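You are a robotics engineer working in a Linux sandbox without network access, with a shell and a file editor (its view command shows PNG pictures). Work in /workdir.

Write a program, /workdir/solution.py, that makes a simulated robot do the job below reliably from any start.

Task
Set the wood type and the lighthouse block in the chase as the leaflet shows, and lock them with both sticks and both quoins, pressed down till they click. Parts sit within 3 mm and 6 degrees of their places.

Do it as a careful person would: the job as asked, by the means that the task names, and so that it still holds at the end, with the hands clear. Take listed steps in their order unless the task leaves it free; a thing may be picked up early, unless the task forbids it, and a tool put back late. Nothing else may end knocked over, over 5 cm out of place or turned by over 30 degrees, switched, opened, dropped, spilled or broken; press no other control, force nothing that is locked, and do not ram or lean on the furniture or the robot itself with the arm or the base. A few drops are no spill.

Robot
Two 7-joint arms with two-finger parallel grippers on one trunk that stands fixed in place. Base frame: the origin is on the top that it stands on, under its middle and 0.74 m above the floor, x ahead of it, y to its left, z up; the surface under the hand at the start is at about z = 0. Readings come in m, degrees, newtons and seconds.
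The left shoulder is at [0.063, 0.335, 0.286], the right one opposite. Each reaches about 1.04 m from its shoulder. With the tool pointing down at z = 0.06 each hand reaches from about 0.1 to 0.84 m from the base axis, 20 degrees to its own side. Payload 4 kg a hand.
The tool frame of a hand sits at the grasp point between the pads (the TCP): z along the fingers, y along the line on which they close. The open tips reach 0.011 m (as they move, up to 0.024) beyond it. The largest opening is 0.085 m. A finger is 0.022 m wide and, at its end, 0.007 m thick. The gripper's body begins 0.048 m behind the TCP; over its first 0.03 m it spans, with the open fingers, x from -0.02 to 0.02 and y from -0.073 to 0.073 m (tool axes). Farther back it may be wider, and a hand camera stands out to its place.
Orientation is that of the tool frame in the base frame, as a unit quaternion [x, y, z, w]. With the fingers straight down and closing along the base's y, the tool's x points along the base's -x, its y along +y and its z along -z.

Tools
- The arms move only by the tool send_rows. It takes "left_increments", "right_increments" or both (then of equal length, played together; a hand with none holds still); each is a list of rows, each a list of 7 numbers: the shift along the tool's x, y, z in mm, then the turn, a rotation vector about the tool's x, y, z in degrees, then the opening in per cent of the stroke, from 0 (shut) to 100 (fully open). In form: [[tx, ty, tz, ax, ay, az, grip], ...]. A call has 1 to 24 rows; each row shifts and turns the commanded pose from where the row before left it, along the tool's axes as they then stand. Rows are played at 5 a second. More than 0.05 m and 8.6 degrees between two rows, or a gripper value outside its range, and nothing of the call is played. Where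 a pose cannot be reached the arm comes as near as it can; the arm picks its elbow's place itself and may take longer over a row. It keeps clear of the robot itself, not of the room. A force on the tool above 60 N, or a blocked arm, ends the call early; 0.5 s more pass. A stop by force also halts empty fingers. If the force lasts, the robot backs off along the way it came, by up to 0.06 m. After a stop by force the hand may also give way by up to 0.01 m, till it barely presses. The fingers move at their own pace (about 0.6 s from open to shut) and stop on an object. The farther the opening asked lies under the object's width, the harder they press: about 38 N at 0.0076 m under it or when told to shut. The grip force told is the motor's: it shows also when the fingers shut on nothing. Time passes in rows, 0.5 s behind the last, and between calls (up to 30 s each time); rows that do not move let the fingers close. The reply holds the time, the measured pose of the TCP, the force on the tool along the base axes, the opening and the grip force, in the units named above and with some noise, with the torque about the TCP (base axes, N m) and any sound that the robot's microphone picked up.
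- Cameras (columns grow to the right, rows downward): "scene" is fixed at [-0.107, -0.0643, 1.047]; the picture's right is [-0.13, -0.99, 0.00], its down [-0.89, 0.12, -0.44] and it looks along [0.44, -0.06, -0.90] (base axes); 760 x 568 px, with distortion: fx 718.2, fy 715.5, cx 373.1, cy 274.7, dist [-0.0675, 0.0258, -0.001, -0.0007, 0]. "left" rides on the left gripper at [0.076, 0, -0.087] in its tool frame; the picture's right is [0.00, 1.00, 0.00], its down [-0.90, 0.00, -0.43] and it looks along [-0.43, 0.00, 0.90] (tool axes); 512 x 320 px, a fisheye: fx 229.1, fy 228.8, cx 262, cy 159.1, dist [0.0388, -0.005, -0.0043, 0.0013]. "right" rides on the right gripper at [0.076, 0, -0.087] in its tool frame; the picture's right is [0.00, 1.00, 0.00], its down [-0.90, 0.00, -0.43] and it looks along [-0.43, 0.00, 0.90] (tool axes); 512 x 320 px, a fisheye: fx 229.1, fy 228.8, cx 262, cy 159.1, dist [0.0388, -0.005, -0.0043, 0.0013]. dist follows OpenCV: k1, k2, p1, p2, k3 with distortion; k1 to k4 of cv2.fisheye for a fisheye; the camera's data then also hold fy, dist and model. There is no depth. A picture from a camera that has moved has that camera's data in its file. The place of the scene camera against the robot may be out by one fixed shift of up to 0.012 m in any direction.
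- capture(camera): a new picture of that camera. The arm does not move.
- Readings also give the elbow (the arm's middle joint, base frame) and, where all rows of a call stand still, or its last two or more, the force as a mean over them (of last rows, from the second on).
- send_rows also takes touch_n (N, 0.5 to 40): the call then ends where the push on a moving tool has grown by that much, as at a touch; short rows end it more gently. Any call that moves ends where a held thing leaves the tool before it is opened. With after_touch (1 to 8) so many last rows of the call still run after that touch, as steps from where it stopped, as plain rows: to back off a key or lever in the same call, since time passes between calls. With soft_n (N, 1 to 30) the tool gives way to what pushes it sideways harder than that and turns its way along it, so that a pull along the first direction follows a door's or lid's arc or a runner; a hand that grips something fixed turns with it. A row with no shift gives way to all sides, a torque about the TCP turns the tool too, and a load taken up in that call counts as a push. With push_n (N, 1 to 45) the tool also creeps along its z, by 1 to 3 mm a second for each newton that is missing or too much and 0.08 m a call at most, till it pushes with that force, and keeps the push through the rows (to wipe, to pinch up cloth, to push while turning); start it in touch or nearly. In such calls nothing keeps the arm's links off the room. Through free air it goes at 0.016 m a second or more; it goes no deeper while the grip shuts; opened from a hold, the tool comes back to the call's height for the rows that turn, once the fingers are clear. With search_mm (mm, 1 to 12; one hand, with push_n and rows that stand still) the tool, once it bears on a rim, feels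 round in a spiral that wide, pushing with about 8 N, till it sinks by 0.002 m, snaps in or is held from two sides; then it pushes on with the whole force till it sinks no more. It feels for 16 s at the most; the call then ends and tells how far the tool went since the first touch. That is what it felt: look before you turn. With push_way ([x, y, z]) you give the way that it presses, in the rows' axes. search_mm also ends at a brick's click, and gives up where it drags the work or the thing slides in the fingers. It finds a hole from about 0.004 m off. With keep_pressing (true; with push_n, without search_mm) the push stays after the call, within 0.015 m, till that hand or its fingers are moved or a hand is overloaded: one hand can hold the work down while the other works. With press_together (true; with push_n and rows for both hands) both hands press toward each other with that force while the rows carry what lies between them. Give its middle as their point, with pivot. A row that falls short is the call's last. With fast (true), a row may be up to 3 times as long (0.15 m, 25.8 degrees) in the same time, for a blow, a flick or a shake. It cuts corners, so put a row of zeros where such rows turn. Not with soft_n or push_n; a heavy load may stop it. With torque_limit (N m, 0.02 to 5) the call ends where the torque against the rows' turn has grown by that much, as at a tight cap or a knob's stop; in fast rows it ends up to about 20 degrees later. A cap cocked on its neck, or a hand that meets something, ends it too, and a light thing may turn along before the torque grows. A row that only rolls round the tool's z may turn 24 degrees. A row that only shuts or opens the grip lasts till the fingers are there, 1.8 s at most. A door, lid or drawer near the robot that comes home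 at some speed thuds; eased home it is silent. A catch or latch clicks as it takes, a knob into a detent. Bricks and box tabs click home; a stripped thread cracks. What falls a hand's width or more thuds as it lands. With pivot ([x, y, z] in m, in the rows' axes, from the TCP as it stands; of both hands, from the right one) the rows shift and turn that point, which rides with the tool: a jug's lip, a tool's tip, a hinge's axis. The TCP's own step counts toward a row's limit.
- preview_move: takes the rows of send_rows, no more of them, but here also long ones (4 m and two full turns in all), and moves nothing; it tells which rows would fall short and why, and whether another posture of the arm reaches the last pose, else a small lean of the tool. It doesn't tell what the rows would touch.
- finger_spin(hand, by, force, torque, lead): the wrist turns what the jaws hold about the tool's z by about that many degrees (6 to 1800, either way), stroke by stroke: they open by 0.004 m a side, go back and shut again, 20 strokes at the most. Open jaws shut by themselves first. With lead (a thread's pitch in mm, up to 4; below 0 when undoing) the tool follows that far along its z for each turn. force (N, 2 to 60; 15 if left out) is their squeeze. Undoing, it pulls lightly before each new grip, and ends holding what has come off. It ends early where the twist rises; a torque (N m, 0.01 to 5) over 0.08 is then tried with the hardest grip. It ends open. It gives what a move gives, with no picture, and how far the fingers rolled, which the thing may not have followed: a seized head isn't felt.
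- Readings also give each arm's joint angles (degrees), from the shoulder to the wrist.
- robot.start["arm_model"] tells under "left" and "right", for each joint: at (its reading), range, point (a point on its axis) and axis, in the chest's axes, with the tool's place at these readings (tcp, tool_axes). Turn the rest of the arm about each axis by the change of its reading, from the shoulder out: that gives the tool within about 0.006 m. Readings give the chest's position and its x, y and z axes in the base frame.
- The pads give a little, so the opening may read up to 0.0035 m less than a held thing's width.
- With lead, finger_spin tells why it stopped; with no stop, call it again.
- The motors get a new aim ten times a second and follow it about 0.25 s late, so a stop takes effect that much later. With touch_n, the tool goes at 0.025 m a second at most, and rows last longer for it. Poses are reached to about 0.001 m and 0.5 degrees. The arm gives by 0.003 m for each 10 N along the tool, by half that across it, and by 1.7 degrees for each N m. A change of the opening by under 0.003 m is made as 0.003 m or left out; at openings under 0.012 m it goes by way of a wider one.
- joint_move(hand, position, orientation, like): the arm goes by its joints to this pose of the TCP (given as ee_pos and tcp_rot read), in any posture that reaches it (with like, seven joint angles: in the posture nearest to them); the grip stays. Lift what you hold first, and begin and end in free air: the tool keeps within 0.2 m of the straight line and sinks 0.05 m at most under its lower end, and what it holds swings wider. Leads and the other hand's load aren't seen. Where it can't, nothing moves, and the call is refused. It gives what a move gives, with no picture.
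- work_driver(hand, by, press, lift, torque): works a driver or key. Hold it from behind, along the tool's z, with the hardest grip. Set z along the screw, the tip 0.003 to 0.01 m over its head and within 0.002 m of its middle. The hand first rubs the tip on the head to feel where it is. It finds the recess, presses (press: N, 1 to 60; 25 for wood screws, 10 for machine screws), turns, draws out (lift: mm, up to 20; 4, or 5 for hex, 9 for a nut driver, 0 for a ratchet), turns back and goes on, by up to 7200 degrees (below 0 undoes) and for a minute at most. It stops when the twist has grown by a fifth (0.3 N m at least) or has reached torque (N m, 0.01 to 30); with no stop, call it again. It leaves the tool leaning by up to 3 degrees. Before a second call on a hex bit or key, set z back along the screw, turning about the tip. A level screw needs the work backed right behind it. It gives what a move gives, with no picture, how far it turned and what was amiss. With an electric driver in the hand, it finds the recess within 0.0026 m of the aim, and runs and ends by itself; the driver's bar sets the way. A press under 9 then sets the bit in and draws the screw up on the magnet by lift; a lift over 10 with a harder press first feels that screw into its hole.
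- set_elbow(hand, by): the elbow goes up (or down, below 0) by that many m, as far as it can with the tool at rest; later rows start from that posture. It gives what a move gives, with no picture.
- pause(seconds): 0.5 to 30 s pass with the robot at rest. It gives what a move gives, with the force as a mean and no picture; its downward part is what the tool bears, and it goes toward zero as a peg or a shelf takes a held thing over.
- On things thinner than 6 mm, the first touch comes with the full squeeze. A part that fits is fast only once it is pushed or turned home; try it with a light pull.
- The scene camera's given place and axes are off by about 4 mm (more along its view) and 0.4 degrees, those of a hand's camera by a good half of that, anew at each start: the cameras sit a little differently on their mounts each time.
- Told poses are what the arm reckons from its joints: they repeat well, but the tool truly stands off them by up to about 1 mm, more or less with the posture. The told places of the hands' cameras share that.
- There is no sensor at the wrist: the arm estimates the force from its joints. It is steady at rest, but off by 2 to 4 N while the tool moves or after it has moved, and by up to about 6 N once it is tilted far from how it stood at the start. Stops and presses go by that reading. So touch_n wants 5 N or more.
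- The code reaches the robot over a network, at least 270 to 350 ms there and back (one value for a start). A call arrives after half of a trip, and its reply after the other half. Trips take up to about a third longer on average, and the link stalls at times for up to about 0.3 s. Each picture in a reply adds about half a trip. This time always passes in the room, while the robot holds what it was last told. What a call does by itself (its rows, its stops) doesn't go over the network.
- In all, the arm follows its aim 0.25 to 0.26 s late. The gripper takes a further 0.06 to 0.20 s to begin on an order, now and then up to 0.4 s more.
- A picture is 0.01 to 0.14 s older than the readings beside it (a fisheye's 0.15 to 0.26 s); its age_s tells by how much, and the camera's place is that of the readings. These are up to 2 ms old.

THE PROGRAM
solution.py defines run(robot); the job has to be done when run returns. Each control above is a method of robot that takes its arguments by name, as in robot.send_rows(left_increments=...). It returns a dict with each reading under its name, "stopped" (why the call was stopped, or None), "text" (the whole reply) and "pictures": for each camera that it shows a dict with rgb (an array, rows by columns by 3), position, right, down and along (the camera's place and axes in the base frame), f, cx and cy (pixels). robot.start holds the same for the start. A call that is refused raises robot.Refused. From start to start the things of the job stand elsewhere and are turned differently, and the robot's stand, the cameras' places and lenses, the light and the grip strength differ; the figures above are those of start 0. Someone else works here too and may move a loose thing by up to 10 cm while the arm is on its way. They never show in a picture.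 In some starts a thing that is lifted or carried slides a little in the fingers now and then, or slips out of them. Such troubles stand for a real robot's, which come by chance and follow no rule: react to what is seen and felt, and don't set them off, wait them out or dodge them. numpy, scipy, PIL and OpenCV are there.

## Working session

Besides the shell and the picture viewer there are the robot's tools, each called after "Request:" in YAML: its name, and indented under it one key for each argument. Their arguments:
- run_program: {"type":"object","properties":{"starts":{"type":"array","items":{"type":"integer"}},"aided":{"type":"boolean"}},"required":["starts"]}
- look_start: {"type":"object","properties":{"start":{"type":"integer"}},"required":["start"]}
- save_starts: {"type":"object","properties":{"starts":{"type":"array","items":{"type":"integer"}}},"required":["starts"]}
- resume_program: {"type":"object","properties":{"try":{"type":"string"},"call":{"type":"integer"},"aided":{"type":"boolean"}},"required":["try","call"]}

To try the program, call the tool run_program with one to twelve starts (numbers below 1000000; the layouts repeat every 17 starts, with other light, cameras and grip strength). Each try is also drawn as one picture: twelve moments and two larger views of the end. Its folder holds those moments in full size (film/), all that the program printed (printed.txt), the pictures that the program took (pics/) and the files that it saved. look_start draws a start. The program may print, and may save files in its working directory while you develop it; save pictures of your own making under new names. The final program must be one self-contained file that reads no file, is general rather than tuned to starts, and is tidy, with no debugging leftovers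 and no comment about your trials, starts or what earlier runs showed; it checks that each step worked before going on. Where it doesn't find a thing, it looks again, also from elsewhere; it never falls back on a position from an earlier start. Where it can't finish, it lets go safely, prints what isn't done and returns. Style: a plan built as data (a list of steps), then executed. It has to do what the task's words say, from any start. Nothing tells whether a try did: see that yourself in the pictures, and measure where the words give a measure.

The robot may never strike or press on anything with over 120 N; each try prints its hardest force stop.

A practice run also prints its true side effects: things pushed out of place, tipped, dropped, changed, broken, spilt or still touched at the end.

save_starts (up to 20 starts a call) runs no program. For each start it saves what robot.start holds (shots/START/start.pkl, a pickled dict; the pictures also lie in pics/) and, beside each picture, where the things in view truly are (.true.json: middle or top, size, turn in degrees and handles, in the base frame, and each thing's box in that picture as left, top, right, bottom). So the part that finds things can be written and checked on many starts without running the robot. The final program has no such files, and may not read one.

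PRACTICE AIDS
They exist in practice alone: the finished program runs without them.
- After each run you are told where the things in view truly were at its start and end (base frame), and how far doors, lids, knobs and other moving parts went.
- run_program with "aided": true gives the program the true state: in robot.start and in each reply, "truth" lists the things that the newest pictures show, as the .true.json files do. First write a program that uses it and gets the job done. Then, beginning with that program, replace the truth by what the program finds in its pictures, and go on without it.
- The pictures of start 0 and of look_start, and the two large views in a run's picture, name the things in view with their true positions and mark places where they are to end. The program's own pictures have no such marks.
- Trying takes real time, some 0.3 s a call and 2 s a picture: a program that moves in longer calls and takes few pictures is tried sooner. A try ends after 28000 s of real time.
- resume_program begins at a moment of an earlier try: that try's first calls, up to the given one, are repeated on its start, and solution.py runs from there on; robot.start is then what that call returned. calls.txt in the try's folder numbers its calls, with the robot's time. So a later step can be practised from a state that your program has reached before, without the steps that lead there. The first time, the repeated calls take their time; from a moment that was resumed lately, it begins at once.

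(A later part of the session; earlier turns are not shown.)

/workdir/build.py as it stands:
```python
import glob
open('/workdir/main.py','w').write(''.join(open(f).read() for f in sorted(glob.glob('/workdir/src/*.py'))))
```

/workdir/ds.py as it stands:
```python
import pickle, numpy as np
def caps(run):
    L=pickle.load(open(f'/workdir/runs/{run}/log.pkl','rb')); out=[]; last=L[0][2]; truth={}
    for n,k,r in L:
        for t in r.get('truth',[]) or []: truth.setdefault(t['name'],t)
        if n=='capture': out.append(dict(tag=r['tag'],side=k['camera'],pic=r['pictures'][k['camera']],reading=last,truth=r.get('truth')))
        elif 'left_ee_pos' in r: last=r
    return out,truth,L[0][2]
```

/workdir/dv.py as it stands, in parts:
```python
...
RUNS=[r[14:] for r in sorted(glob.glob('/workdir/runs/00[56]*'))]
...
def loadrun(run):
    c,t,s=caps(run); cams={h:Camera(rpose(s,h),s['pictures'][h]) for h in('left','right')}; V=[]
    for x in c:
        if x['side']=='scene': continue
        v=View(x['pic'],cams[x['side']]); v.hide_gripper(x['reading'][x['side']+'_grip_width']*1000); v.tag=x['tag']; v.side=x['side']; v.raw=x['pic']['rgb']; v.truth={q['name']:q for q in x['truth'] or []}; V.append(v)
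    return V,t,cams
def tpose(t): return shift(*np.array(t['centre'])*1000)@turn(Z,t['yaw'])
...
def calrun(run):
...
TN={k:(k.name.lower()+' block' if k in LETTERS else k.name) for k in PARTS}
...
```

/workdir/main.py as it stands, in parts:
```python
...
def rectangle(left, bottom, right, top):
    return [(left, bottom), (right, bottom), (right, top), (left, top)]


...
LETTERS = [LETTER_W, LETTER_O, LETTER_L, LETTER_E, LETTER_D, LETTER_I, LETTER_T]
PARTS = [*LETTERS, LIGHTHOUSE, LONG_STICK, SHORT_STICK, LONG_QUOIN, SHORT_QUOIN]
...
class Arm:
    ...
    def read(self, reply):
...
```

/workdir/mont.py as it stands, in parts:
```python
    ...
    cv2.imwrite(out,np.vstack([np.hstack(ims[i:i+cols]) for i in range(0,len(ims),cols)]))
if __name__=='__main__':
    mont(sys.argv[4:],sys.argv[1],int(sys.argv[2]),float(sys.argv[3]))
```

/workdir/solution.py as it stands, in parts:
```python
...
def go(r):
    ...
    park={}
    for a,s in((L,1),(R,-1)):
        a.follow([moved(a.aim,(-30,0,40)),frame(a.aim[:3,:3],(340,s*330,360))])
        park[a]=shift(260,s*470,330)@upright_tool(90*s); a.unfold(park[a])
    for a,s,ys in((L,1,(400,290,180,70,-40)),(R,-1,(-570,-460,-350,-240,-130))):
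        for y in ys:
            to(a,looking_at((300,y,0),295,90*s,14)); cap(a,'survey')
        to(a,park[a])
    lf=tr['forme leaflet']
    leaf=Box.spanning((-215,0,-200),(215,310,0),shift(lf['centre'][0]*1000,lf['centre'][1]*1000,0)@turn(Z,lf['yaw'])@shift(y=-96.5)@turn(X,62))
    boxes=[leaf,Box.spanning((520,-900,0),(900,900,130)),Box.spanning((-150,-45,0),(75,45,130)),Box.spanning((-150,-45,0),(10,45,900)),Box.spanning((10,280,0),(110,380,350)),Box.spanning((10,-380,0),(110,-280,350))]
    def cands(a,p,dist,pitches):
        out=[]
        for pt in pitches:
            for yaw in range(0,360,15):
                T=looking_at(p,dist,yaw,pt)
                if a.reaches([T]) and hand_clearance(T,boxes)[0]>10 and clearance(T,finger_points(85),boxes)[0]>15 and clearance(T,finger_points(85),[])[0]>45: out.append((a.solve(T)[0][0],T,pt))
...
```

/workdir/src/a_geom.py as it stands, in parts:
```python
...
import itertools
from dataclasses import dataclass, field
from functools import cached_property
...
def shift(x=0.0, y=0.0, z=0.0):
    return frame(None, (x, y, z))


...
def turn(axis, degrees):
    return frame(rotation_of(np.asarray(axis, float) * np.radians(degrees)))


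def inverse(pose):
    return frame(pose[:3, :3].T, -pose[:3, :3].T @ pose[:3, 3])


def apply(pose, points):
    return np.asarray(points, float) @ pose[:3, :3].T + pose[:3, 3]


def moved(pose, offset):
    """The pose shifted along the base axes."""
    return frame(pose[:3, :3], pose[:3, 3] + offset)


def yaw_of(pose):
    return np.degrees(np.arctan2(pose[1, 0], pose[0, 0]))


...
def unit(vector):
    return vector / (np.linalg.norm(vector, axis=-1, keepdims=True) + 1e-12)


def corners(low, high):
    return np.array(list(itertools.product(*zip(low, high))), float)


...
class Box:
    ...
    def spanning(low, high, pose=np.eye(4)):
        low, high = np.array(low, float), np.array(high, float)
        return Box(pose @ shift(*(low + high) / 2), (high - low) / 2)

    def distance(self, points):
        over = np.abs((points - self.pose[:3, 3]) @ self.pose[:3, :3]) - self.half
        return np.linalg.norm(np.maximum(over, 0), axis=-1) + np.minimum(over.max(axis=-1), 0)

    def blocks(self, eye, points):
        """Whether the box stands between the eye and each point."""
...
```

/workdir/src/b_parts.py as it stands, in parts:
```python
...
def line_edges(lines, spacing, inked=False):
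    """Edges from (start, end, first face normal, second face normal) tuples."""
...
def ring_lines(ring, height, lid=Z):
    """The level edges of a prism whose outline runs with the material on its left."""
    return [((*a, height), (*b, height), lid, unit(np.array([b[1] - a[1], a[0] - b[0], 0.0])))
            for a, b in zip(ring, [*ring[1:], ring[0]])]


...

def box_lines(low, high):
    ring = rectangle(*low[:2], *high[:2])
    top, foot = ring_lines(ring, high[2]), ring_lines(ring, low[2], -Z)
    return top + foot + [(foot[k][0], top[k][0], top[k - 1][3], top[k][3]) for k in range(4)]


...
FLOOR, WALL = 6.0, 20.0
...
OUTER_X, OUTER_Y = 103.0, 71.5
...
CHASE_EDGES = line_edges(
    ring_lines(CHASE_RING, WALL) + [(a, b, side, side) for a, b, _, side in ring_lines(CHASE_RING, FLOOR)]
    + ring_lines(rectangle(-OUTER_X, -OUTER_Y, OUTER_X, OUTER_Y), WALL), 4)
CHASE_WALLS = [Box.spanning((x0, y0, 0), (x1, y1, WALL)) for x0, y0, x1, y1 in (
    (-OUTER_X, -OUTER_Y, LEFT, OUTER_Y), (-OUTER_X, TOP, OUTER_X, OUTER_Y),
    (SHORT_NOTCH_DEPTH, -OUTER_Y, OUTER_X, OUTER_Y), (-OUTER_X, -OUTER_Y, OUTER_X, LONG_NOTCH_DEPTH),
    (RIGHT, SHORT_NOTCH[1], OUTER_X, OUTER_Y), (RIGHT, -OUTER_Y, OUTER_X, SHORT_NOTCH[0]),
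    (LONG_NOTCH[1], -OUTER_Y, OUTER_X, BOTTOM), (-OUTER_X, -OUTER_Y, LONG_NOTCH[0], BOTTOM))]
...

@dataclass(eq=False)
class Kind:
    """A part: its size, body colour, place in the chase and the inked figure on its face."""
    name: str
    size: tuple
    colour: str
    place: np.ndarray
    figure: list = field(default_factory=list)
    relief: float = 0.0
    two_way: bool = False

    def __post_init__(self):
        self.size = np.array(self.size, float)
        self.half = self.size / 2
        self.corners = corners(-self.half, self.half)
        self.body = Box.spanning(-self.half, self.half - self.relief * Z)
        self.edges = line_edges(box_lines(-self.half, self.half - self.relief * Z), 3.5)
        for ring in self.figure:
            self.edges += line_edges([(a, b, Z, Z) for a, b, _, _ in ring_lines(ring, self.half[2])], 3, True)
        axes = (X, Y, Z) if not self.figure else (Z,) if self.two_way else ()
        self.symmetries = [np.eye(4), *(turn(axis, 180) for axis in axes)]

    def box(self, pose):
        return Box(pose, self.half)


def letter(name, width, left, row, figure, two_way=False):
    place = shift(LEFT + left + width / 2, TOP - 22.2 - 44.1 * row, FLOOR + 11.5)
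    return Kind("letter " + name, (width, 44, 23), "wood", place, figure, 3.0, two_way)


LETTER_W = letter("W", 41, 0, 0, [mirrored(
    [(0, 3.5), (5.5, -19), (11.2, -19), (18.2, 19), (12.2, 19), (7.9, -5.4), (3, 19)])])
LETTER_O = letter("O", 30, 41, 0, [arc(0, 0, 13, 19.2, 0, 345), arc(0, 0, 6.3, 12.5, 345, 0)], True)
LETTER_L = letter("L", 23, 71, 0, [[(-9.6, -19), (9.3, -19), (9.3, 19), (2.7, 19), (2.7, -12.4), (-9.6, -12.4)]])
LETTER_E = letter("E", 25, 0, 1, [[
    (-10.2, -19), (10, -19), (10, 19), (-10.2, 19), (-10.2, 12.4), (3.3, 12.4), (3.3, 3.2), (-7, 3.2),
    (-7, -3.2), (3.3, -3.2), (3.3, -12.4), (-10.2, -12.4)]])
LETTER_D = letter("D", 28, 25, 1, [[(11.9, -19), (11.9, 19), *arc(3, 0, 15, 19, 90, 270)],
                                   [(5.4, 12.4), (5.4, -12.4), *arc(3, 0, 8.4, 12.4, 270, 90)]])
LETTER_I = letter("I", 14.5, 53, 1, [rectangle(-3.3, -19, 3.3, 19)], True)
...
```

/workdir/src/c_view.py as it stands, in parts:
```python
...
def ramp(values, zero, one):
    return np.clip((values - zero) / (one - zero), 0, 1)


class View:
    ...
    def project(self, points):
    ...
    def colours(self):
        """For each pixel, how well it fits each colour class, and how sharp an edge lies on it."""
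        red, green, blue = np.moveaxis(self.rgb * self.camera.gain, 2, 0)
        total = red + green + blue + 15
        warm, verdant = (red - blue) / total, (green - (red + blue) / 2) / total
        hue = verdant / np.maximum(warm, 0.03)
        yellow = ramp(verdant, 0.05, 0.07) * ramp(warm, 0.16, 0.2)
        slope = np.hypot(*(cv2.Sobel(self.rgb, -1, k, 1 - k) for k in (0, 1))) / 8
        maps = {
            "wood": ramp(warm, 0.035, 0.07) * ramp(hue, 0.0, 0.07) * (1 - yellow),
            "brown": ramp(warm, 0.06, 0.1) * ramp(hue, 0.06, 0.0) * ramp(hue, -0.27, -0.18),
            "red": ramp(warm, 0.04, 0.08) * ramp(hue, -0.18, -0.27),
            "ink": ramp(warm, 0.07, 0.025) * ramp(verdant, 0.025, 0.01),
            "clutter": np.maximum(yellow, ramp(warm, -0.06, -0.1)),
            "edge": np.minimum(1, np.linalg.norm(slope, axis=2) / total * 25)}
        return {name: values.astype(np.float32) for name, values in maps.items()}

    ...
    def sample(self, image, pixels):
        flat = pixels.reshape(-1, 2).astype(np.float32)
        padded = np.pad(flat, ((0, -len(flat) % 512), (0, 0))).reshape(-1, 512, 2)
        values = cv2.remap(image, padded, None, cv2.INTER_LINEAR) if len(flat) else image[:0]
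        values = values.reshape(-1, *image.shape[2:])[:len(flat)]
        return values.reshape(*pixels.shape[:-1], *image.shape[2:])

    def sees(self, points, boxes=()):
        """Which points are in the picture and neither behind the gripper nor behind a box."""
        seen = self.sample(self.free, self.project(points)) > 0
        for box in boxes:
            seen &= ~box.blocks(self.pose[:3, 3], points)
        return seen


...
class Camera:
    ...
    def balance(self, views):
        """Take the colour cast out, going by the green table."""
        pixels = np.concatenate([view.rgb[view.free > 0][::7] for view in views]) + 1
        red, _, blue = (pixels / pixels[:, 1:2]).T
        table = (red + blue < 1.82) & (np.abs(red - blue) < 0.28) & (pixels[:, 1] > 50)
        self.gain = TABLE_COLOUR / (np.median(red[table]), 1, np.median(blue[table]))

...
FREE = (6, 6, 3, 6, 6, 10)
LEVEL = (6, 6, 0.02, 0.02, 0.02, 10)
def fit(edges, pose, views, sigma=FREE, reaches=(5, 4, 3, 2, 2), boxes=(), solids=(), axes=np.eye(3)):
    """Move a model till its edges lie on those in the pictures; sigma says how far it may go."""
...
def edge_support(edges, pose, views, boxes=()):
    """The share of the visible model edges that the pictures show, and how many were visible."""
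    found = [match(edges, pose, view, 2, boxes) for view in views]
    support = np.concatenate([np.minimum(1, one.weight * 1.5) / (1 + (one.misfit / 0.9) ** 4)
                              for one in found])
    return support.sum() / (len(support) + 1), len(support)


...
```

View /workdir/v/a.png

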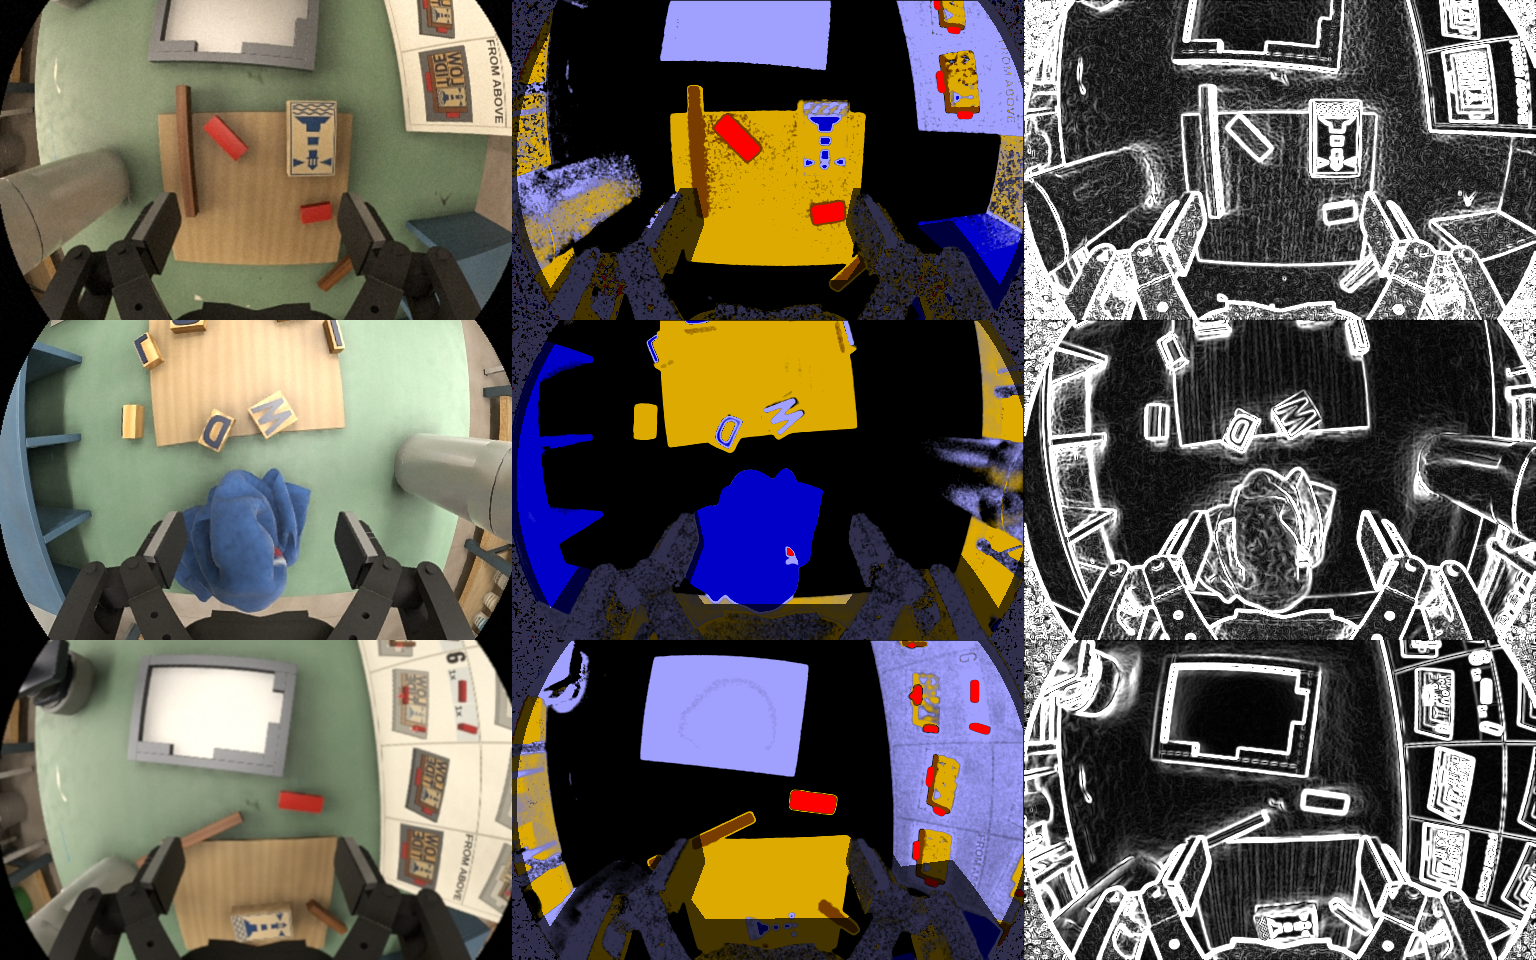

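```bash
cd /workdir && python - <<'EOF'
s=open('src/c_view.py').read()
s=s.replace('ramp(hue, 0.0, 0.07)','ramp(hue, -0.02, 0.05)').replace('ramp(hue, 0.06, 0.0)','ramp(hue, 0.04, -0.02)').replace('/ total * 25)','/ total * 14)')
open('src/c_view.py','w').write(s)
s=open('src/b_parts.py').read()
a=s.index('@dataclass(eq=False)\nclass Kind'); b=s.index('def letter(')
s=s[:a]+'''@dataclass(eq=False)
class Kind:
    """A box-shaped thing: its size, colour, place in the chase and the inked figure on its face."""
    name: str
    size: tuple
    colour: str
    place: np.ndarray = None
    figure: list = field(default_factory=list)
    relief: float = 0.0
    two_way: bool = False

    def __post_init__(self):
        self.size = np.array(self.size, float)
        self.half = self.size / 2
        self.corners = corners(-self.half, self.half)
        self.grain = max(1.0, np.sqrt(self.size[0] * self.size[1]) / 55)
        shoulder = self.half - self.relief * Z
        self.body = Box.spanning(-self.half, shoulder)
        self.solids = [self.body]
        self.edges = line_edges(box_lines(-self.half, shoulder), 3.5 * self.grain)
        self.halo = self.edges.points + 3.5 * self.grain * self.edges.faces.sum(axis=1)
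        self.skin, self.normals = box_skin(self.body, 2.5 * self.grain)
        self.inked = np.zeros(len(self.skin), bool)
        if self.figure:
            self.cut_figure()
        axes = (X, Y, Z) if not self.figure else (Z,) if self.two_way else ()
        self.symmetries = [np.eye(4), *(turn(axis, 180) for axis in axes)]

    def cut_figure(self):
        top, face = self.half[2], self.normals[:, 2] > 0.5
        depth = np.array([[cv2.pointPolygonTest(np.float32(ring), tuple(point[:2]), True)
                           for ring in self.figure] for point in self.skin])
        self.inked = face & ((depth > 0).sum(axis=1) % 2 == 1)
        self.skin[face, 2] = top
        plain = ~face | (np.abs(depth).min(axis=1) > 1.2)
        outline = [line for ring in self.figure for line in ring_lines(ring, top)]
        self.edges += line_edges(
            [(a, b, Z, unit(0.13 * Z - side)) for a, b, _, side in outline]
            + [(a - self.relief * Z, b - self.relief * Z, Z, unit(0.13 * Z + side))
               for a, b, _, side in outline], 3 * self.grain, inked=True)
        walls = line_edges(outline, 2.5)
        count = len(walls.points) if self.relief else 0
        self.skin = np.r_[self.skin[plain], walls.points[:count] - 0.4 * self.relief * Z]
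        self.normals = np.r_[self.normals[plain], walls.faces[:count, 1]]
        self.inked = np.r_[self.inked[plain], np.ones(count, bool)]

    def box(self, pose):
        return Box(pose, self.half)

    def height(self, pose):
        return np.abs(pose[2, :3]) @ self.size

    @cached_property
    def stances(self):
        """The ways in which it can rest that look different, face up first."""
        found = []
        for stance in (np.eye(4), turn(X, 90), turn(Y, 90), turn(Y, -90), turn(X, -90), turn(X, 180)):
            if not any((other @ flip)[2, :3] @ stance[2, :3] > 0.9
                       for other in found for flip in self.symmetries):
                found.append(stance)
        return found


'''+s[b:]
s=s.replace('''def box_lines(''','''def box_skin(box, spacing):
    """Points spread over a box's faces, clear of its edges, and their normals."""
    spans = [np.linspace(-1, 1, max(2, int(2 * half / spacing))) * max(half - 0.7 * spacing, 0)
             for half in box.half]
    points, normals = [], []
    for axis, side in itertools.product(range(3), (-1, 1)):
        face = list(itertools.product(*spans[:axis], [side * box.half[axis]], *spans[axis + 1:]))
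        points += face
        normals += [side * np.eye(3)[axis]] * len(face)
    return apply(box.pose, points), np.array(normals)


def box_lines(''')
s+='''
BOARD = Kind("board", (220, 250, 9), "wood")
CHASE = Kind("chase", (2 * OUTER_X, 2 * OUTER_Y, WALL), "ink")
CHASE.edges = replace(CHASE_EDGES, points=CHASE_EDGES.points - WALL / 2 * Z)
CHASE.solids = [Box(shift(z=-WALL / 2) @ wall.pose, wall.half) for wall in CHASE_WALLS]
'''
open('src/b_parts.py','w').write(s)
s=open('src/a_geom.py').read()
s=s.replace('dataclass, field','dataclass, field, replace')
open('src/a_geom.py','w').write(s)
EOF
cat > src/c_w_find.py <<'EOF'


# ---------------------------------------------------------------------------------------------
# Finding things
# ---------------------------------------------------------------------------------------------

def likeness(kind, pose, views, boxes=(), detail=False):
    """How well the pictures agree with a thing at this pose, from 0 to 1."""
    skin, halo = apply(pose, kind.skin), apply(pose, kind.halo)
    normals = kind.normals @ pose[:3, :3].T
    body = Box(pose @ kind.body.pose, kind.body.half)
    shown, asked = np.array([0.0, 6.0, 8.0]), np.array([1.0, 8.0, 8.0])
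    for view in views:
        eye = view.pose[:3, 3]
        area = np.maximum((normals * unit(eye - skin)).sum(axis=1) - 0.15, 0)
        area *= view.sees(skin, [*boxes, body]) * (200 / np.linalg.norm(eye - pose[:3, 3])) ** 2
        pixels = view.project(skin)
        for k, (colour, share) in enumerate(((kind.colour, ~kind.inked), ("ink", kind.inked))):
            shown[k] += view.sample(view.colours[colour], pixels[share]) @ area[share]
            asked[k] += area[share].sum()
        if not kind.figure:
            beside = ~Box(pose, kind.half + 2 * kind.grain).blocks(eye, 2 * halo - eye)
            beside &= view.sees(halo, boxes)
            shown[2] += (1 - view.sample(view.colours[kind.colour], view.project(halo[beside]))).sum()
            asked[2] += beside.sum()
    hiding = [*boxes, *(Box(pose @ solid.pose, solid.half) for solid in kind.solids)]
    support, count = edge_support(kind.edges, pose, views, hiding)
    if detail:
        return np.r_[shown / asked, support, count]
    return support * count / (count + 10) * np.prod((shown / asked) ** (2, 1, 2))


def best_views(pose, views, count=3):
    """The pictures that show most of the space round a pose, from near by and from above."""
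    points = pose[:3, 3] + corners((-15, -15, 0), (15, 15, 8))
    merits = [view.sees(points).mean() ** 2 / np.linalg.norm(view.pose[:3, 3] - pose[:3, 3]) ** 3
              for view in views]
    return [views[k] for k in np.argsort(merits)[::-1][:count] if merits[k] > 0.04 * max(merits)]


@dataclass
class Sighting:
    kind: Kind
    pose: np.ndarray
    score: float


def sight(kind, pose, views, boxes=(), sigma=FREE, reaches=(5, 4, 3, 2, 2)):
    """Fit a thing to the pictures, starting from a guess."""
    views = best_views(pose, views)
    if not views:
        return Sighting(kind, pose, 0.0)
    pose = fit(kind.edges, pose, views, sigma, reaches, boxes, kind.solids)
    return Sighting(kind, pose, likeness(kind, pose, views, boxes))


class Plan:
    """The pictures' colours laid on level planes over a part of the table, to search them."""

    def __init__(self, views, low, high, pitch, boxes=()):
        self.views, self.pitch, self.boxes = views, pitch, boxes
        self.grid = np.stack(np.meshgrid(*(np.arange(a, b, pitch) for a, b in zip(low, high))), axis=-1)
        self.layers = {}

    def points(self, height):
        return np.dstack([self.grid, np.full(self.grid.shape[:2], height)])

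    def layer(self, height):
        height = 6 * round(height / 6)
        if height not in self.layers:
            points, weights = self.points(height), np.full(self.grid.shape[:2], 1e-4, np.float32)
            sums = {name: np.zeros_like(weights) for name in self.views[0].colours}
            for view in self.views:
                steep = unit(view.pose[:3, 3] - points)[..., 2]
                near = steep > 0.55
                weight = steep[near] ** 10 * view.sees(points[near], self.boxes)
                pixels = view.project(points[near])
                weights[near] += weight
                for name, total in sums.items():
                    total[near] += weight * view.sample(view.colours[name], pixels)
            self.layers[height] = {name: total / weights for name, total in sums.items()}
        return self.layers[height]

    def stencil(self, kind, pose):
        """What a thing in this posture shows from straight above, as weights for each colour."""
        radius = int((np.linalg.norm(apply(pose, kind.halo)[:, :2], axis=1).max()) / self.pitch) + 1
        up = kind.normals @ pose[2, :3] > 0.5
        rim = ((kind.edges.faces @ pose[2, :3]).max(axis=1) > 0.5)
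        marks = [(kind.colour, kind.skin[up & ~kind.inked], 1.0), ("edge", kind.edges.points[rim], 0.8)]
        inked = kind.skin[up & kind.inked]
        marks.append(("ink", inked, len(inked) / (len(inked) + 15)) if kind.figure
                     else (kind.colour, kind.halo[rim[:len(kind.halo)]], -1.0))
        stencils = {}
        for name, points, weight in marks:
            cells = np.round(apply(pose, points)[:, :2] / self.pitch).astype(int) + radius
            stencil = stencils.setdefault(name, np.zeros((2 * radius + 1,) * 2, np.float32))
            np.add.at(stencil, (cells[:, 1], cells[:, 0]), weight / max(len(points), 1))
        return stencils

    def guesses(self, kind, stance, count, taken=()):
        """The likeliest level poses of a thing that rests in a given stance."""
        height = kind.height(stance)
        layer = self.layer(height + 5)
        repeats = any((stance @ flip)[2, :3] @ stance[2, :3] > 0.9 for flip in kind.symmetries[1:])
        step = np.degrees(2.2 * self.pitch / np.linalg.norm(apply(stance, kind.corners)[0, :2]))
        yaws = np.arange(0, 180 if repeats else 360, min(step, 12))
        best, chosen = np.full(self.grid.shape[:2], -1.0), np.zeros(self.grid.shape[:2])
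        for yaw in yaws:
            score = sum(cv2.filter2D(layer[name], -1, stencil, borderType=cv2.BORDER_CONSTANT)
                        for name, stencil in self.stencil(kind, turn(Z, yaw) @ stance).items())
            chosen[score > best] = yaw
            best = np.maximum(best, score)
        for box in taken:
            best[box.distance(self.points(box.pose[2, 3])) < 3] = -1
        found = []
        for _ in range(count):
            peak = np.unravel_index(best.argmax(), best.shape)
            found.append(shift(*self.grid[peak], 5 + height / 2) @ turn(Z, chosen[peak]) @ stance)
            best[np.linalg.norm(self.grid - self.grid[peak], axis=2) < 8 * kind.grain ** 2] = -1
        return found
EOF
python build.py
cat > t1.py <<'EOF'
from dv import *; import mont,time
for run in RUNS:
    V,t,cams=loadrun(run); V=[v for v in V if v.tag=='survey']
    for h in cams: cams[h].balance([v for v in V if v.side==h])
    t0=time.time(); P=Plan(V,(60,-700),(620,500),5.)
    S=[sight(CHASE,moved(g@f,(0,0,-5)),V,sigma=LEVEL,reaches=(7,6,5,4,3)) for g in P.guesses(CHASE,np.eye(4),2) for f in(np.eye(4),turn(Z,180))]
    b=max(S,key=lambda s:s.score); d=inverse(tpose(t['iron chase']))@b.pose
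    print(run,np.array([s.score for s in S]),d[:3,3],'%.1f'%yaw_of(d),likeness(CHASE,b.pose,best_views(b.pose,V),detail=True),end=' | ')
    S=[sight(BOARD,moved(g,(0,0,-5)),V,sigma=LEVEL,reaches=(7,6,5,4,3)) for g in P.guesses(BOARD,np.eye(4),3)]
    for s in S:
        d=min((inverse(tpose(t[n]))@s.pose for n in t if 'board' in n),key=lambda d:np.linalg.norm(d[:3,3])); print('%.2f'%s.score,d[:2,3].round(),'%.1f'%yaw_of(d),end=' ')
    print('%.1fs'%(time.time()-t0))
EOF
python t1.py
```

```text
005_start0 [0.19 0.32 0.04 0.04] [ 1.09 -0.46 -0.  ] -0.3 [  1.     0.75   1.     0.43 943.  ] | 0.18 [1. 2.] 180.0 0.21 [ 0. -0.] 179.9 0.01 [ 19. 153.] 168.4 1.1s
005_start5 [0.36 0.18 0.06 0.06] [ 0.27  3.07 -0.  ] -0.1 [  0.99   0.75   1.     0.49 934.  ] | 0.15 [-3. -1.] 179.8 0.23 [-1. -1.] -179.6 0.00 [-213.  253.] 89.7 1.4s
005_start7 [0.16 0.28 0.06 0.05] [0.44 1.07 0.  ] 0.0 [   1.      0.75    1.      0.37 1002.  ] | 0.27 [0. 3.] -179.9 0.18 [-1.  2.] -179.8 0.00 [-199.  275.] 89.9 1.1s
006_start18 [0.43 0.22 0.04 0.03] [-1.69 -0.99 -0.  ] -0.1 [   1.      0.75    1.      0.59 1064.  ] | 0.27 [ 2. -1.] -179.8 0.18 [ 1. -2.] 179.4 0.01 [-13. 169.] 88.8 1.2s
006_start20 [0.26 0.39 0.01 0.01] [-1.29  0.91  0.  ] -0.4 [   0.99    0.75    1.      0.54 1046.  ] | 0.37 [1. 1.] 180.0 0.33 [1. 1.] -179.9 0.01 [  2. 150.] 179.0 1.3s
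006_start21 [0.34 0.22 0.02 0.02] [-0.51  2.37  0.  ] -0.1 [   0.99    0.75    1.      0.46 1002.  ] | 0.34 [ 3. -0.] 179.9 0.26 [-1. -1.] -179.4 0.01 [  3. 151.] 179.7 1.3s
006_start26 [0.19 0.41 0.01 0.01] [-1.21 -0.97 -0.  ] 0.1 [  1.     0.75   1.     0.55 956.  ] | 0.24 [-0. -3.] 179.6 0.28 [-2. -0.] -179.9 0.01 [  2. 152.] 178.6 1.2s
006_start29 [0.17 0.23 0.02 0.01] [0.63 1.75 0.  ] -0.3 [   1.      0.75    1.      0.32 1056.  ] | 0.31 [-1.  2.] -179.8 0.20 [-1. -1.] 180.0 0.01 [  2. 150.] 178.4 1.3s
006_start32 [0.23 0.41 0.07 0.06] [-0.21 -1.44  0.  ] -0.4 [   1.      0.75    1.      0.55 1024.  ] | 0.38 [-1. -2.] -180.0 0.33 [ 1. -0.] 179.5 0.01 [ -1. 149.] 179.7 1.2s
006_start33 [0.25 0.46 0.03 0.02] [-2.64 -1.19 -0.  ] 0.3 [  0.99   0.75   1.     0.63 997.  ] | 0.34 [ 2. -3.] -179.6 0.31 [-0. -3.] 179.5 0.00 [-163.  295.] 97.0 1.1s
```

```bash
cd /workdir && python - <<'EOF'
s=open('src/c_w_find.py').read()
s=s.replace("np.array([0.0, 6.0, 8.0]), np.array([1.0, 8.0, 8.0])","np.array([0.0, 8.0, 8.0]), np.array([1.0, 8.0, 8.0])")
s+='''

def polish(sighting, views, boxes):
    """Try tilted and rolled variants of a sighting, as a part may lean on something."""
    kind = sighting.kind
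    for _ in range(3):
        pose, trials = sighting.pose, []
        for axis in np.argsort(np.abs(pose[2, :3]))[:2]:
            lever = np.delete(kind.half, axis).max()
            angle = min(24, np.degrees(7 / lever))
            trials += [pose @ turn(np.eye(3)[axis], side * angle) for side in (-1, 1)]
        trials += [moved(pose, (0, 0, rise)) for rise in (-5, 5)]
        best = max((sight(kind, trial, views, boxes, reaches=(4, 3, 2, 2)) for trial in trials),
                   key=lambda one: one.score)
        if best.score < 1.03 * sighting.score:
            break
        sighting = best
    return sighting


def overlap(a, b):
    """Whether two sightings claim the same space."""
    return b.kind.box(b.pose).distance(apply(a.pose, a.kind.skin[::5] * 0.7)).min() < -2


def find_parts(kinds, views, low, high, boxes, found=()):
    """Search a part of the table for these kinds: first as they mostly lie, then in every stance."""
    plan, found, pending = Plan(views, low, high, 2.0, boxes), list(found), []
    for thorough in (False, True):
        taken = [one.kind.box(one.pose) for one in found]
        for kind in kinds:
            if all(one.kind is not kind for one in found):
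                usual = [min(kind.stances, key=kind.height)] if kind.colour == "red" else kind.stances[:1]
                tries = [sight(kind, guess, views, boxes)
                         for stance in (kind.stances if thorough else usual)
                         for guess in plan.guesses(kind, stance, 3 if thorough else 1, taken)]
                tries.sort(key=lambda one: -one.score)
                pending += [polish(one, views, boxes) for one in tries[:4] if one.score > 0.25 * tries[0].score]
        for one in sorted(pending, key=lambda one: -one.score):
            if one.score > (DOUBTFUL if thorough else CERTAIN) and not any(
                    one.kind is other.kind or overlap(one, other) for other in found):
                found.append(one)
    return found
'''
s=s.replace('def likeness(','CERTAIN, DOUBTFUL = 0.45, 0.15\n\n\ndef likeness(')
s=s.replace('''def polish(''','''def find_leaflet(views, plan):
    """The leaflet's easel, found by the paper's foot and fitted to its outline."""
    strip = Kind("foot of the leaflet", (420, 30, 2), "ink")
    sheet = Kind("leaflet", (420, 300, 1), "ink")
    sheet.edges = line_edges([(a, b, Z, Z) for a, b, _, _ in ring_lines(rectangle(-210, -150, 210, 150), 0)], 8)
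    tries = []
    for guess in plan.guesses(strip, np.eye(4), 3):
        foot = shift(*guess[:2, 3]) @ turn(Z, yaw_of(guess) - 180) @ shift(y=-12) @ turn(X, LEAFLET_SLOPE)
        tries.append(sight(sheet, foot @ shift(y=150), views, sigma=(15, 15, 0.1, 0.1, 0.1, 10),
                           reaches=(12, 9, 6, 4, 3)))
    return max(tries, key=lambda one: one.score)


def polish(''')
s=s.replace('CERTAIN, DOUBTFUL = 0.45, 0.15\n','CERTAIN, DOUBTFUL = 0.45, 0.15\nLEAFLET_SLOPE = 62.0\n')
open('src/c_w_find.py','w').write(s)
EOF
python build.py
cat > t1.py <<'EOF'
from dv import *; import mont,time,sys
for run in RUNS:
    V,t,cams,Tc=calrun(run); V=[v for v in V if v.tag=='survey']
    P=Plan(V,(60,-700),(620,500),5.)
    s=find_leaflet(V,P); d=inverse(tpose(t['forme leaflet']))@s.pose@shift(y=-150)
    print(run,'leaf %.2f'%s.score,d[:3,3],'%.1f'%yaw_of(d))
EOF
python t1.py
cat > t2.py <<'EOF'
from dv import *; import mont,time,sys
def tilt(k,T): return min(np.degrees(np.arccos(np.clip((T@f)[2,2],-1,1))) for f in k.symmetries)
for run in RUNS if len(sys.argv)<2 else sys.argv[1:]:
    V,t,cams,Tc=calrun(run); V=[v for v in V if v.tag=='survey']
    for v in V: t.update(v.truth)
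    lf=tpose(t['forme leaflet'])@shift(0,-96.5,-133)@turn(X,62); bx=[Box.spanning((-210,0,-100),(210,300,0),lf)]
    t0=time.time(); F={s.kind:s for s in find_parts(PARTS,V,(60,-680),(560,480),bx)}
    print(run,'%.0fs'%(time.time()-t0),end=' ')
    for k in PARTS:
        q=t[TN[k]]; nm=k.name[7:] if k in LETTERS else ''.join(w[0] for w in k.name.split())
        if k not in F: print(nm,'MISSING(%d)'%q['tilt'],end='; '); continue
        s=F[k]; e=np.linalg.norm(s.pose[:3,3]-np.array(q['centre'])*1000); tt=q['tilt'] if k.figure else min(q['tilt'],180-q['tilt'])
        print(nm,'%.2f'%s.score+(' d%.0f'%e if e>2.5 else '')+(' t%.0f/%d'%(tilt(k,s.pose),tt) if abs(tilt(k,s.pose)-tt)>3 or (tt>3 and k.colour!='red') else ''),end='; ')
    print()
EOF
python t2.py
```

```text
005_start0 leaf 0.32 [   0.22  -91.81 -133.  ] 0.3
005_start5 leaf 0.32 [  38.32  -96.   -133.  ] 0.0
005_start7 leaf 0.33 [  -0.91  -92.84 -133.  ] -0.2
006_start18 leaf 0.03 [  49.13   -5.52 -133.  ] 3.3
006_start20 leaf 0.30 [   2.33  -93.6  -133.  ] -0.2
006_start21 leaf 0.35 [   0.09  -93.45 -132.99] -0.4
006_start26 leaf 0.33 [   1.19  -93.36 -133.  ] 0.3
006_start29 leaf 0.46 [  -0.6   -94.61 -133.  ] -0.3
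006_start32 leaf 0.44 [  -2.49  -93.03 -133.  ] 0.0
006_start33 leaf 0.43 [  -0.2   -93.48 -133.  ] -0.5
005_start0 53s W 0.58; O 0.59; L 0.51; E 0.51 t175/90; D 0.66; I 0.34; T 0.63; lb 0.34; ls 0.58; ss 0.52; lq 0.59; sq 0.51 t84/90; 
005_start5 47s W 0.45 t17/18; O 0.62; L 0.64; E 0.51; D 0.65 t6/0; I 0.21 d201 t175/90; T 0.53; lb 0.35 d5; ls 0.47 d4 t6/7; ss 0.42 d4 t87/90; lq 0.56 d5; sq 0.58 d5 t86/90; 
005_start7 48s W 0.64 d3; O 0.66 d3; L 0.52; E 0.55; D 0.49 t34/35; I 0.56; T 0.53 d6 t166/90; lb 0.44; ls 0.61; ss 0.51; lq 0.61 t86/90; sq 0.57 t85/90; 
006_start18 57s W 0.43 d3 t16/18; O 0.66 d3; L 0.44 d3 t4/0; E 0.52 d3; D 0.54 d3; I 0.51 d3; T 0.54 d3; lb 0.44 d225 t177/0; ls 0.57 t6/6; ss 0.55; lq 0.60; sq 0.63; 
006_start20 46s W 0.46; O 0.45 t13/14; L 0.45; E 0.51; D 0.43 t16/16; I 0.53; T 0.53; lb 0.32 d3; ls 0.63; ss 0.45 t87/90; lq 0.62; sq 0.52 t87/80; 
006_start21 40s W 0.36 t13/15; O 0.58; L 0.50; E 0.52; D 0.55; I 0.47 d3; T 0.34 d7 t176/90; lb 0.35; ls 0.71 d4; ss 0.60; lq 0.67 t87/90; sq 0.63 t87/90; 
006_start26 52s W 0.62 t5/0; O 0.58; L 0.53; E 0.38 t21/24; D 0.36 t17/18; I 0.56; T 0.54; lb 0.34 d472 t83/0; ls 0.57 d3; ss 0.40 t11/11; lq 0.66; sq 0.60; 
006_start29 45s W 0.63; O 0.66; L 0.54; E 0.42; D 0.55; I 0.46; T 0.44 d8 t133/28; lb 0.36; ls 0.58 d5; ss 0.59 d3 t85/90; lq 0.58 d3; sq 0.57 t86/90; 
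006_start32 63s W 0.44 t3/0; O 0.46; L 0.44; E MISSING(90); D 0.33 d636 t149/14; I 0.47 d197 t155/0; T 0.50; lb 0.37; ls 0.58; ss 0.51 t87/90; lq 0.73; sq 0.49; 
006_start33 53s W 0.60; O 0.58; L 0.57; E 0.19 d17 t163/32; D 0.57; I 0.61; T 0.43; lb 0.36; ls 0.55 t11/13; ss 0.48; lq 0.50 d3 t86/90; sq 0.62 t86/90; 
```

```bash
cd /workdir && cat > src/c_w_find.py <<'EOF'


# ---------------------------------------------------------------------------------------------
# Finding things
# ---------------------------------------------------------------------------------------------

CERTAIN, DOUBTFUL = 0.4, 0.17
LEAFLET_SLOPE = 62.0


@dataclass(eq=False)
class Sighting:
    kind: Kind
    pose: np.ndarray
    score: float = 1.0

    @property
    def box(self):
        return Box(self.pose, self.kind.half)

    @property
    def centre(self):
        return self.pose[:3, 3]

    def overlaps(self, other):
        return other.box.distance(apply(self.pose, self.kind.skin[::5] * 0.7)).min() < -2


class Plan:
    """The pictures' colours laid on level planes over a part of the table, to search them."""

    def __init__(self, views, low, high, pitch, hiding=()):
        self.views, self.pitch, self.hiding = views, pitch, hiding
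        self.grid = np.stack(np.meshgrid(*(np.arange(a, b, pitch) for a, b in zip(low, high))), axis=-1)
        self.layers = {}

    def points(self, height):
        return np.dstack([self.grid, np.full(self.grid.shape[:2], height)])

    def layer(self, height):
        height = 7 * round(height / 7)
        if height not in self.layers:
            points, weights = self.points(height), np.full(self.grid.shape[:2], 1e-4, np.float32)
            sums = {name: np.zeros_like(weights) for name in self.views[0].colours}
            for view in self.views:
                steep = unit(view.pose[:3, 3] - points)[..., 2]
                near = steep > 0.55
                weight = steep[near] ** 10 * view.sees(points[near], self.hiding)
                pixels = view.project(points[near])
                weights[near] += weight
                for name, total in sums.items():
                    total[near] += weight * view.sample(view.colours[name], pixels)
            self.layers[height] = {name: total / weights for name, total in sums.items()}
        return self.layers[height]

    def stencils(self, kind, pose):
        """What a thing in this posture shows from straight above, as weights for each colour."""
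        radius = int(np.linalg.norm(apply(pose, kind.halo)[:, :2], axis=1).max() / self.pitch) + 1
        up = kind.normals @ pose[2, :3] > 0.5
        rim = (kind.edges.faces @ pose[2, :3]).max(axis=1) > 0.5
        inked = kind.skin[up & kind.inked]
        marks = [(kind.colour, kind.skin[up & ~kind.inked], 1.0), ("edge", kind.edges.points[rim], 0.8),
                 ("ink", inked, len(inked) / (len(inked) + 15)) if kind.figure else (kind.colour, kind.halo, -1.0)]
        stencils = {}
        for name, points, weight in marks:
            cells = np.round(apply(pose, points)[:, :2] / self.pitch).astype(int) + radius
            stencil = stencils.setdefault(name, np.zeros((2 * radius + 1,) * 2, np.float32))
            np.add.at(stencil, (cells[:, 1], cells[:, 0]), weight / max(len(points), 1))
        return stencils

    def guesses(self, kind, stance, count, taken=(), base=5.0):
        """The likeliest level poses of a thing that rests in a given stance."""
        height = kind.height(stance)
        layer = self.layer(base + height)
        repeats = any((stance @ flip)[2, :3] @ stance[2, :3] > 0.9 for flip in kind.symmetries[1:])
        step = np.degrees(2.2 * self.pitch / np.linalg.norm(apply(stance, kind.corners)[0, :2]))
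        best, chosen = np.full(self.grid.shape[:2], -1.0, np.float32), np.zeros(self.grid.shape[:2])
        for yaw in np.arange(0, 180 if repeats else 360, min(step, 12)):
            score = sum(cv2.filter2D(layer[name], -1, stencil, borderType=cv2.BORDER_CONSTANT)
                        for name, stencil in self.stencils(kind, turn(Z, yaw) @ stance).items())
            chosen[score > best] = yaw
            best = np.maximum(best, score)
        for box in taken:
            best[box.distance(self.points(box.pose[2, 3])) < 3] = -1
        found = []
        for _ in range(count):
            peak = np.unravel_index(best.argmax(), best.shape)
            found.append(shift(*self.grid[peak], base + height / 2) @ turn(Z, chosen[peak]) @ stance)
            best[np.linalg.norm(self.grid - self.grid[peak], axis=2) < 8 * kind.grain ** 2] = -1
        return found


@dataclass
class Evidence:
    """Pictures, the boxes that may hide a thing in them, and those that it may rest on."""
    views: list
    hiding: list = field(default_factory=list)
    ground: list = None

    def views_of(self, pose, count=3):
        """The pictures that show most of the space round a pose from near by."""
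        points = pose[:3, 3] + corners((-15, -15, 0), (15, 15, 8))
        merits = [view.sees(points).mean() ** 2 / np.linalg.norm(view.pose[:3, 3] - pose[:3, 3]) ** 3
                  for view in self.views]
        return [self.views[k] for k in np.argsort(merits)[::-1][:count] if merits[k] >= 0.04 * max(merits)]

    def likeness(self, kind, pose, views):
        """How well the pictures agree with a thing at this pose, from 0 to 1."""
        skin, halo = apply(pose, kind.skin), apply(pose, kind.halo)
        normals = kind.normals @ pose[:3, :3].T
        body = Box(pose @ kind.body.pose, kind.body.half)
        shown, asked = np.array([0.0, 4.0 if kind.figure else 8.0, 8.0]), np.array([1.0, 8.0, 8.0])
        for view in views:
            eye = view.pose[:3, 3]
            area = np.maximum((normals * unit(eye - skin)).sum(axis=1) - 0.15, 0)
            area *= view.sees(skin, [*self.hiding, body]) * (250 / np.linalg.norm(eye - pose[:3, 3])) ** 2
            pixels = view.project(skin)
            for k, (colour, share) in enumerate(((kind.colour, ~kind.inked), ("ink", kind.inked))):
                shown[k] += view.sample(view.colours[colour], pixels[share]) @ area[share]
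                asked[k] += area[share].sum()
            if not kind.figure:
                beside = ~Box(pose, kind.half + 2 * kind.grain).blocks(eye, 2 * halo - eye)
                beside &= view.sees(halo, self.hiding)
                shown[2] += (1 - view.sample(view.colours[kind.colour], view.project(halo[beside]))).sum()
                asked[2] += beside.sum()
        solids = [Box(pose @ solid.pose, solid.half) for solid in kind.solids]
        support, count = edge_support(kind.edges, pose, views, [*self.hiding, *solids])
        self.detail = np.r_[shown / asked, support]
        return support * count / (count + 10) * np.prod((shown / asked) ** (2, 1, 2))

    def plausibility(self, kind, pose):
        """Less than 1 for a thing that would float above the ground or be sunk in it."""
        if self.ground is None:
            return 1.0
        points = apply(pose, np.r_[kind.corners, kind.edges.points])
        height = min([points[:, 2].min(), *(box.distance(points).min() for box in self.ground)])
        return max(np.exp(-(height / 6) ** 2), 0.5 * (height > 0))

    def sight(self, kind, pose, sigma=FREE, reaches=(5, 3, 2, 2), count=3):
        """Fit a thing to the pictures, starting from a guess."""
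        views = self.views_of(pose, count)
        pose = fit(kind.edges, pose, views, sigma, reaches, self.hiding, kind.solids)
        return Sighting(kind, pose, self.likeness(kind, pose, views) * self.plausibility(kind, pose))

    def polish(self, sighting):
        """Try tilted and rolled variants of a sighting, as a part may lean on something."""
        kind = sighting.kind
        for _ in range(3):
            pose, trials = sighting.pose, []
            for axis in np.argsort(np.abs(pose[2, :3]))[:2]:
                angle = min(24, np.degrees(7 / np.delete(kind.half, axis).max()))
                trials += [pose @ turn(np.eye(3)[axis], side * angle) for side in (-1, 1)]
            best = max((self.sight(kind, trial) for trial in [pose, *trials]), key=lambda one: one.score)
            if best.score < 1.04 * sighting.score:
                break
            sighting = best
        return sighting

    def find_parts(self, kinds, low, high, found=()):
        """Search a part of the table for these kinds: first as they mostly lie, then in any stance."""
        plan, found, pending = Plan(self.views, low, high, 2.0, self.hiding), list(found), []
        for thorough in (False, True):
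            taken = [one.box for one in found]
            for kind in [kind for kind in kinds if all(one.kind is not kind for one in found)]:
                usual = [min(kind.stances, key=kind.height)] if kind.colour == "red" else kind.stances[:1]
                tries = [self.sight(kind, guess) for stance in (kind.stances if thorough else usual)
                         for guess in plan.guesses(kind, stance, 3 if thorough else 1, taken)]
                tries.sort(key=lambda one: -one.score)
                pending += [self.polish(one) for one in tries[:4] if one.score > 0.4 * tries[0].score]
            for one in sorted(pending, key=lambda one: -one.score):
                if one.score > (DOUBTFUL if thorough else CERTAIN) and not any(
                        one.kind is other.kind or one.overlaps(other) for other in found):
                    found.append(one)
        return found

    def find_flat(self, kind, plan, count):
        """The best sightings of a large thing that lies flat on the table."""
        tries = [self.sight(kind, guess @ flip, LEVEL, (7, 6, 5, 4, 3))
                 for guess in plan.guesses(kind, np.eye(4), count, base=0)
                 for flip in (np.eye(4), turn(Z, 180))]
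        return sorted(tries, key=lambda one: -one.score)

    def find_leaflet(self, plan):
        """The leaflet on its easel, found by the paper's foot and fitted to its outline."""
        foot = Kind("foot of the leaflet", (420, 30, 2), "ink")
        foot.halo, foot.symmetries = foot.halo[foot.halo[:, 1] < 15], [np.eye(4)]
        sheet = Kind("leaflet", (420, 300, 1), "ink")
        outline = ring_lines(rectangle(-210, -150, 210, 150), 0)
        sheet.edges = line_edges([(a, b, Z, Z) for a, b, _, _ in outline], 8)
        tries = [self.sight(sheet, guess @ shift(aside, -12, -1) @ turn(X, LEAFLET_SLOPE) @ shift(y=150),
                            (15, 15, 0.1, 0.1, 0.1, 10), (12, 9, 6, 4, 3), 4)
                 for guess in plan.guesses(foot, np.eye(4), 3, base=0) for aside in (-30, 0, 30)]
        return max(tries, key=lambda one: one.score)
EOF
python build.py
cat > t2.py <<'EOF'
from dv import *; import mont,time,sys
def tilt(k,T): return min(np.degrees(np.arccos(np.clip((T@f)[2,2],-1,1))) for f in k.symmetries)
def nm(k): return k.name[7:] if k in LETTERS else ''.join(w[0] for w in k.name.split())
def report(F,t):
    for k in PARTS:
        q=t[TN[k]]
        if k not in F: print(nm(k),'MISSING(%d)'%q['tilt'],end='; '); continue
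        s=F[k]; e=np.linalg.norm(s.pose[:3,3]-np.array(q['centre'])*1000); tt=q['tilt'] if k.figure else min(q['tilt'],180-q['tilt'])
        print(nm(k),'%.2f'%s.score+(' d%.0f'%e if e>3.5 else '')+(' t%.0f/%d'%(tilt(k,s.pose),tt) if abs(tilt(k,s.pose)-tt)>6 else ''),end='; ')
    print()
def world(run):
    V,t,cams,Tc=calrun(run); S=[v for v in V if v.tag=='survey']
    for v in S: t.update(v.truth)
    P=Plan(S,(60,-700),(640,500),5.); E=Evidence(S)
    s=E.find_leaflet(P); d=inverse(tpose(t['forme leaflet']))@s.pose@shift(y=-150)
    print(run[4:],'leaf %.2f'%s.score,d[:2,3].round(),end=' ')
    B=E.find_flat(BOARD,P,2); B=[B[0],next(b for b in B if not b.overlaps(B[0]))]
    return V,S,t,[Box.spanning((-210,-150,-100),(210,150,0),s.pose)],[b.box for b in B]+[Box.spanning((-103,-71,0),(103,71,6),Tc)]
if __name__=='__main__':
  for run in RUNS if len(sys.argv)<2 else sys.argv[1:]:
    V,S,t,hide,gr=world(run)
    t0=time.time(); F={s.kind:s for s in Evidence(S,hide,gr).find_parts(PARTS,(60,-680),(560,480))}
    print('%.0fs'%(time.time()-t0),end=' '); report(F,t)
EOF
python t2.py; python -m cProfile -s tottime t2.py 006_start32 | head -22 | cut -c1-130
```

```text
start0 leaf 0.33 [  1. -92.] 48s W 0.53; O 0.54; L 0.46; E 0.25 t175/90; D 0.59; I 0.28; T 0.56; lb 0.31; ls 0.58; ss 0.52; lq 0.53; sq 0.40; 
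start5 leaf 0.33 [ 36. -96.] 41s W 0.43; O 0.58; L 0.59; E 0.45; D 0.55; I MISSING(90); T 0.49; lb 0.25 d5; ls 0.42 d4; ss 0.40; lq 0.33 d6; sq 0.39 d5; 
start7 leaf 0.33 [ -1. -93.] 37s W 0.55; O 0.51; L 0.48; E 0.50; D 0.48; I 0.47; T 0.23 t167/90; lb 0.42; ls 0.59; ss 0.52; lq 0.57; sq 0.59; 
start18 leaf 0.34 [ -2. -93.] 62s W 0.39; O 0.55; L 0.34; E 0.43; D 0.44; I 0.34; T 0.46; lb 0.28; ls 0.57; ss 0.54; lq 0.55; sq 0.62; 
start20 leaf 0.30 [  2. -94.] 41s W 0.42; O 0.43; L 0.41; E 0.49; D 0.39; I 0.46; T 0.50; lb 0.29; ls 0.62; ss 0.44; lq 0.56; sq 0.51; 
start21 leaf 0.35 [  0. -93.] 55s W 0.34; O 0.51; L 0.43; E 0.45; D 0.50; I 0.38; T MISSING(90); lb 0.33; ls 0.57; ss 0.60; lq 0.61; sq 0.58; 
start26 leaf 0.33 [  1. -93.] 53s W 0.54; O 0.55; L 0.46; E 0.32; D 0.40; I 0.46; T 0.50; lb 0.20; ls 0.48; ss 0.39; lq 0.63; sq 0.49; 
start29 leaf 0.47 [ -1. -95.] 64s W 0.59; O 0.64; L 0.47; E 0.39; D 0.53; I 0.39; T 0.19 t79/28; lb 0.33; ls 0.38 d5; ss 0.57; lq 0.49; sq 0.47; 
start32 leaf 0.45 [ -2. -93.] 62s W 0.42; O 0.43; L 0.38; E MISSING(90); D 0.29; I 0.34; T 0.46; lb 0.35; ls 0.58; ss 0.51; lq 0.73; sq 0.46; 
start33 leaf 0.44 [ -0. -93.] 44s W 0.58; O 0.55; L 0.54; E MISSING(32); D 0.54; I 0.53; T 0.40; lb 0.32; ls 0.53; ss 0.48; lq 0.48; sq 0.50; 
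Still running in the background as job /tmp/bash_jobs.1000/cc0f5d5223bd (pid 2048).
```

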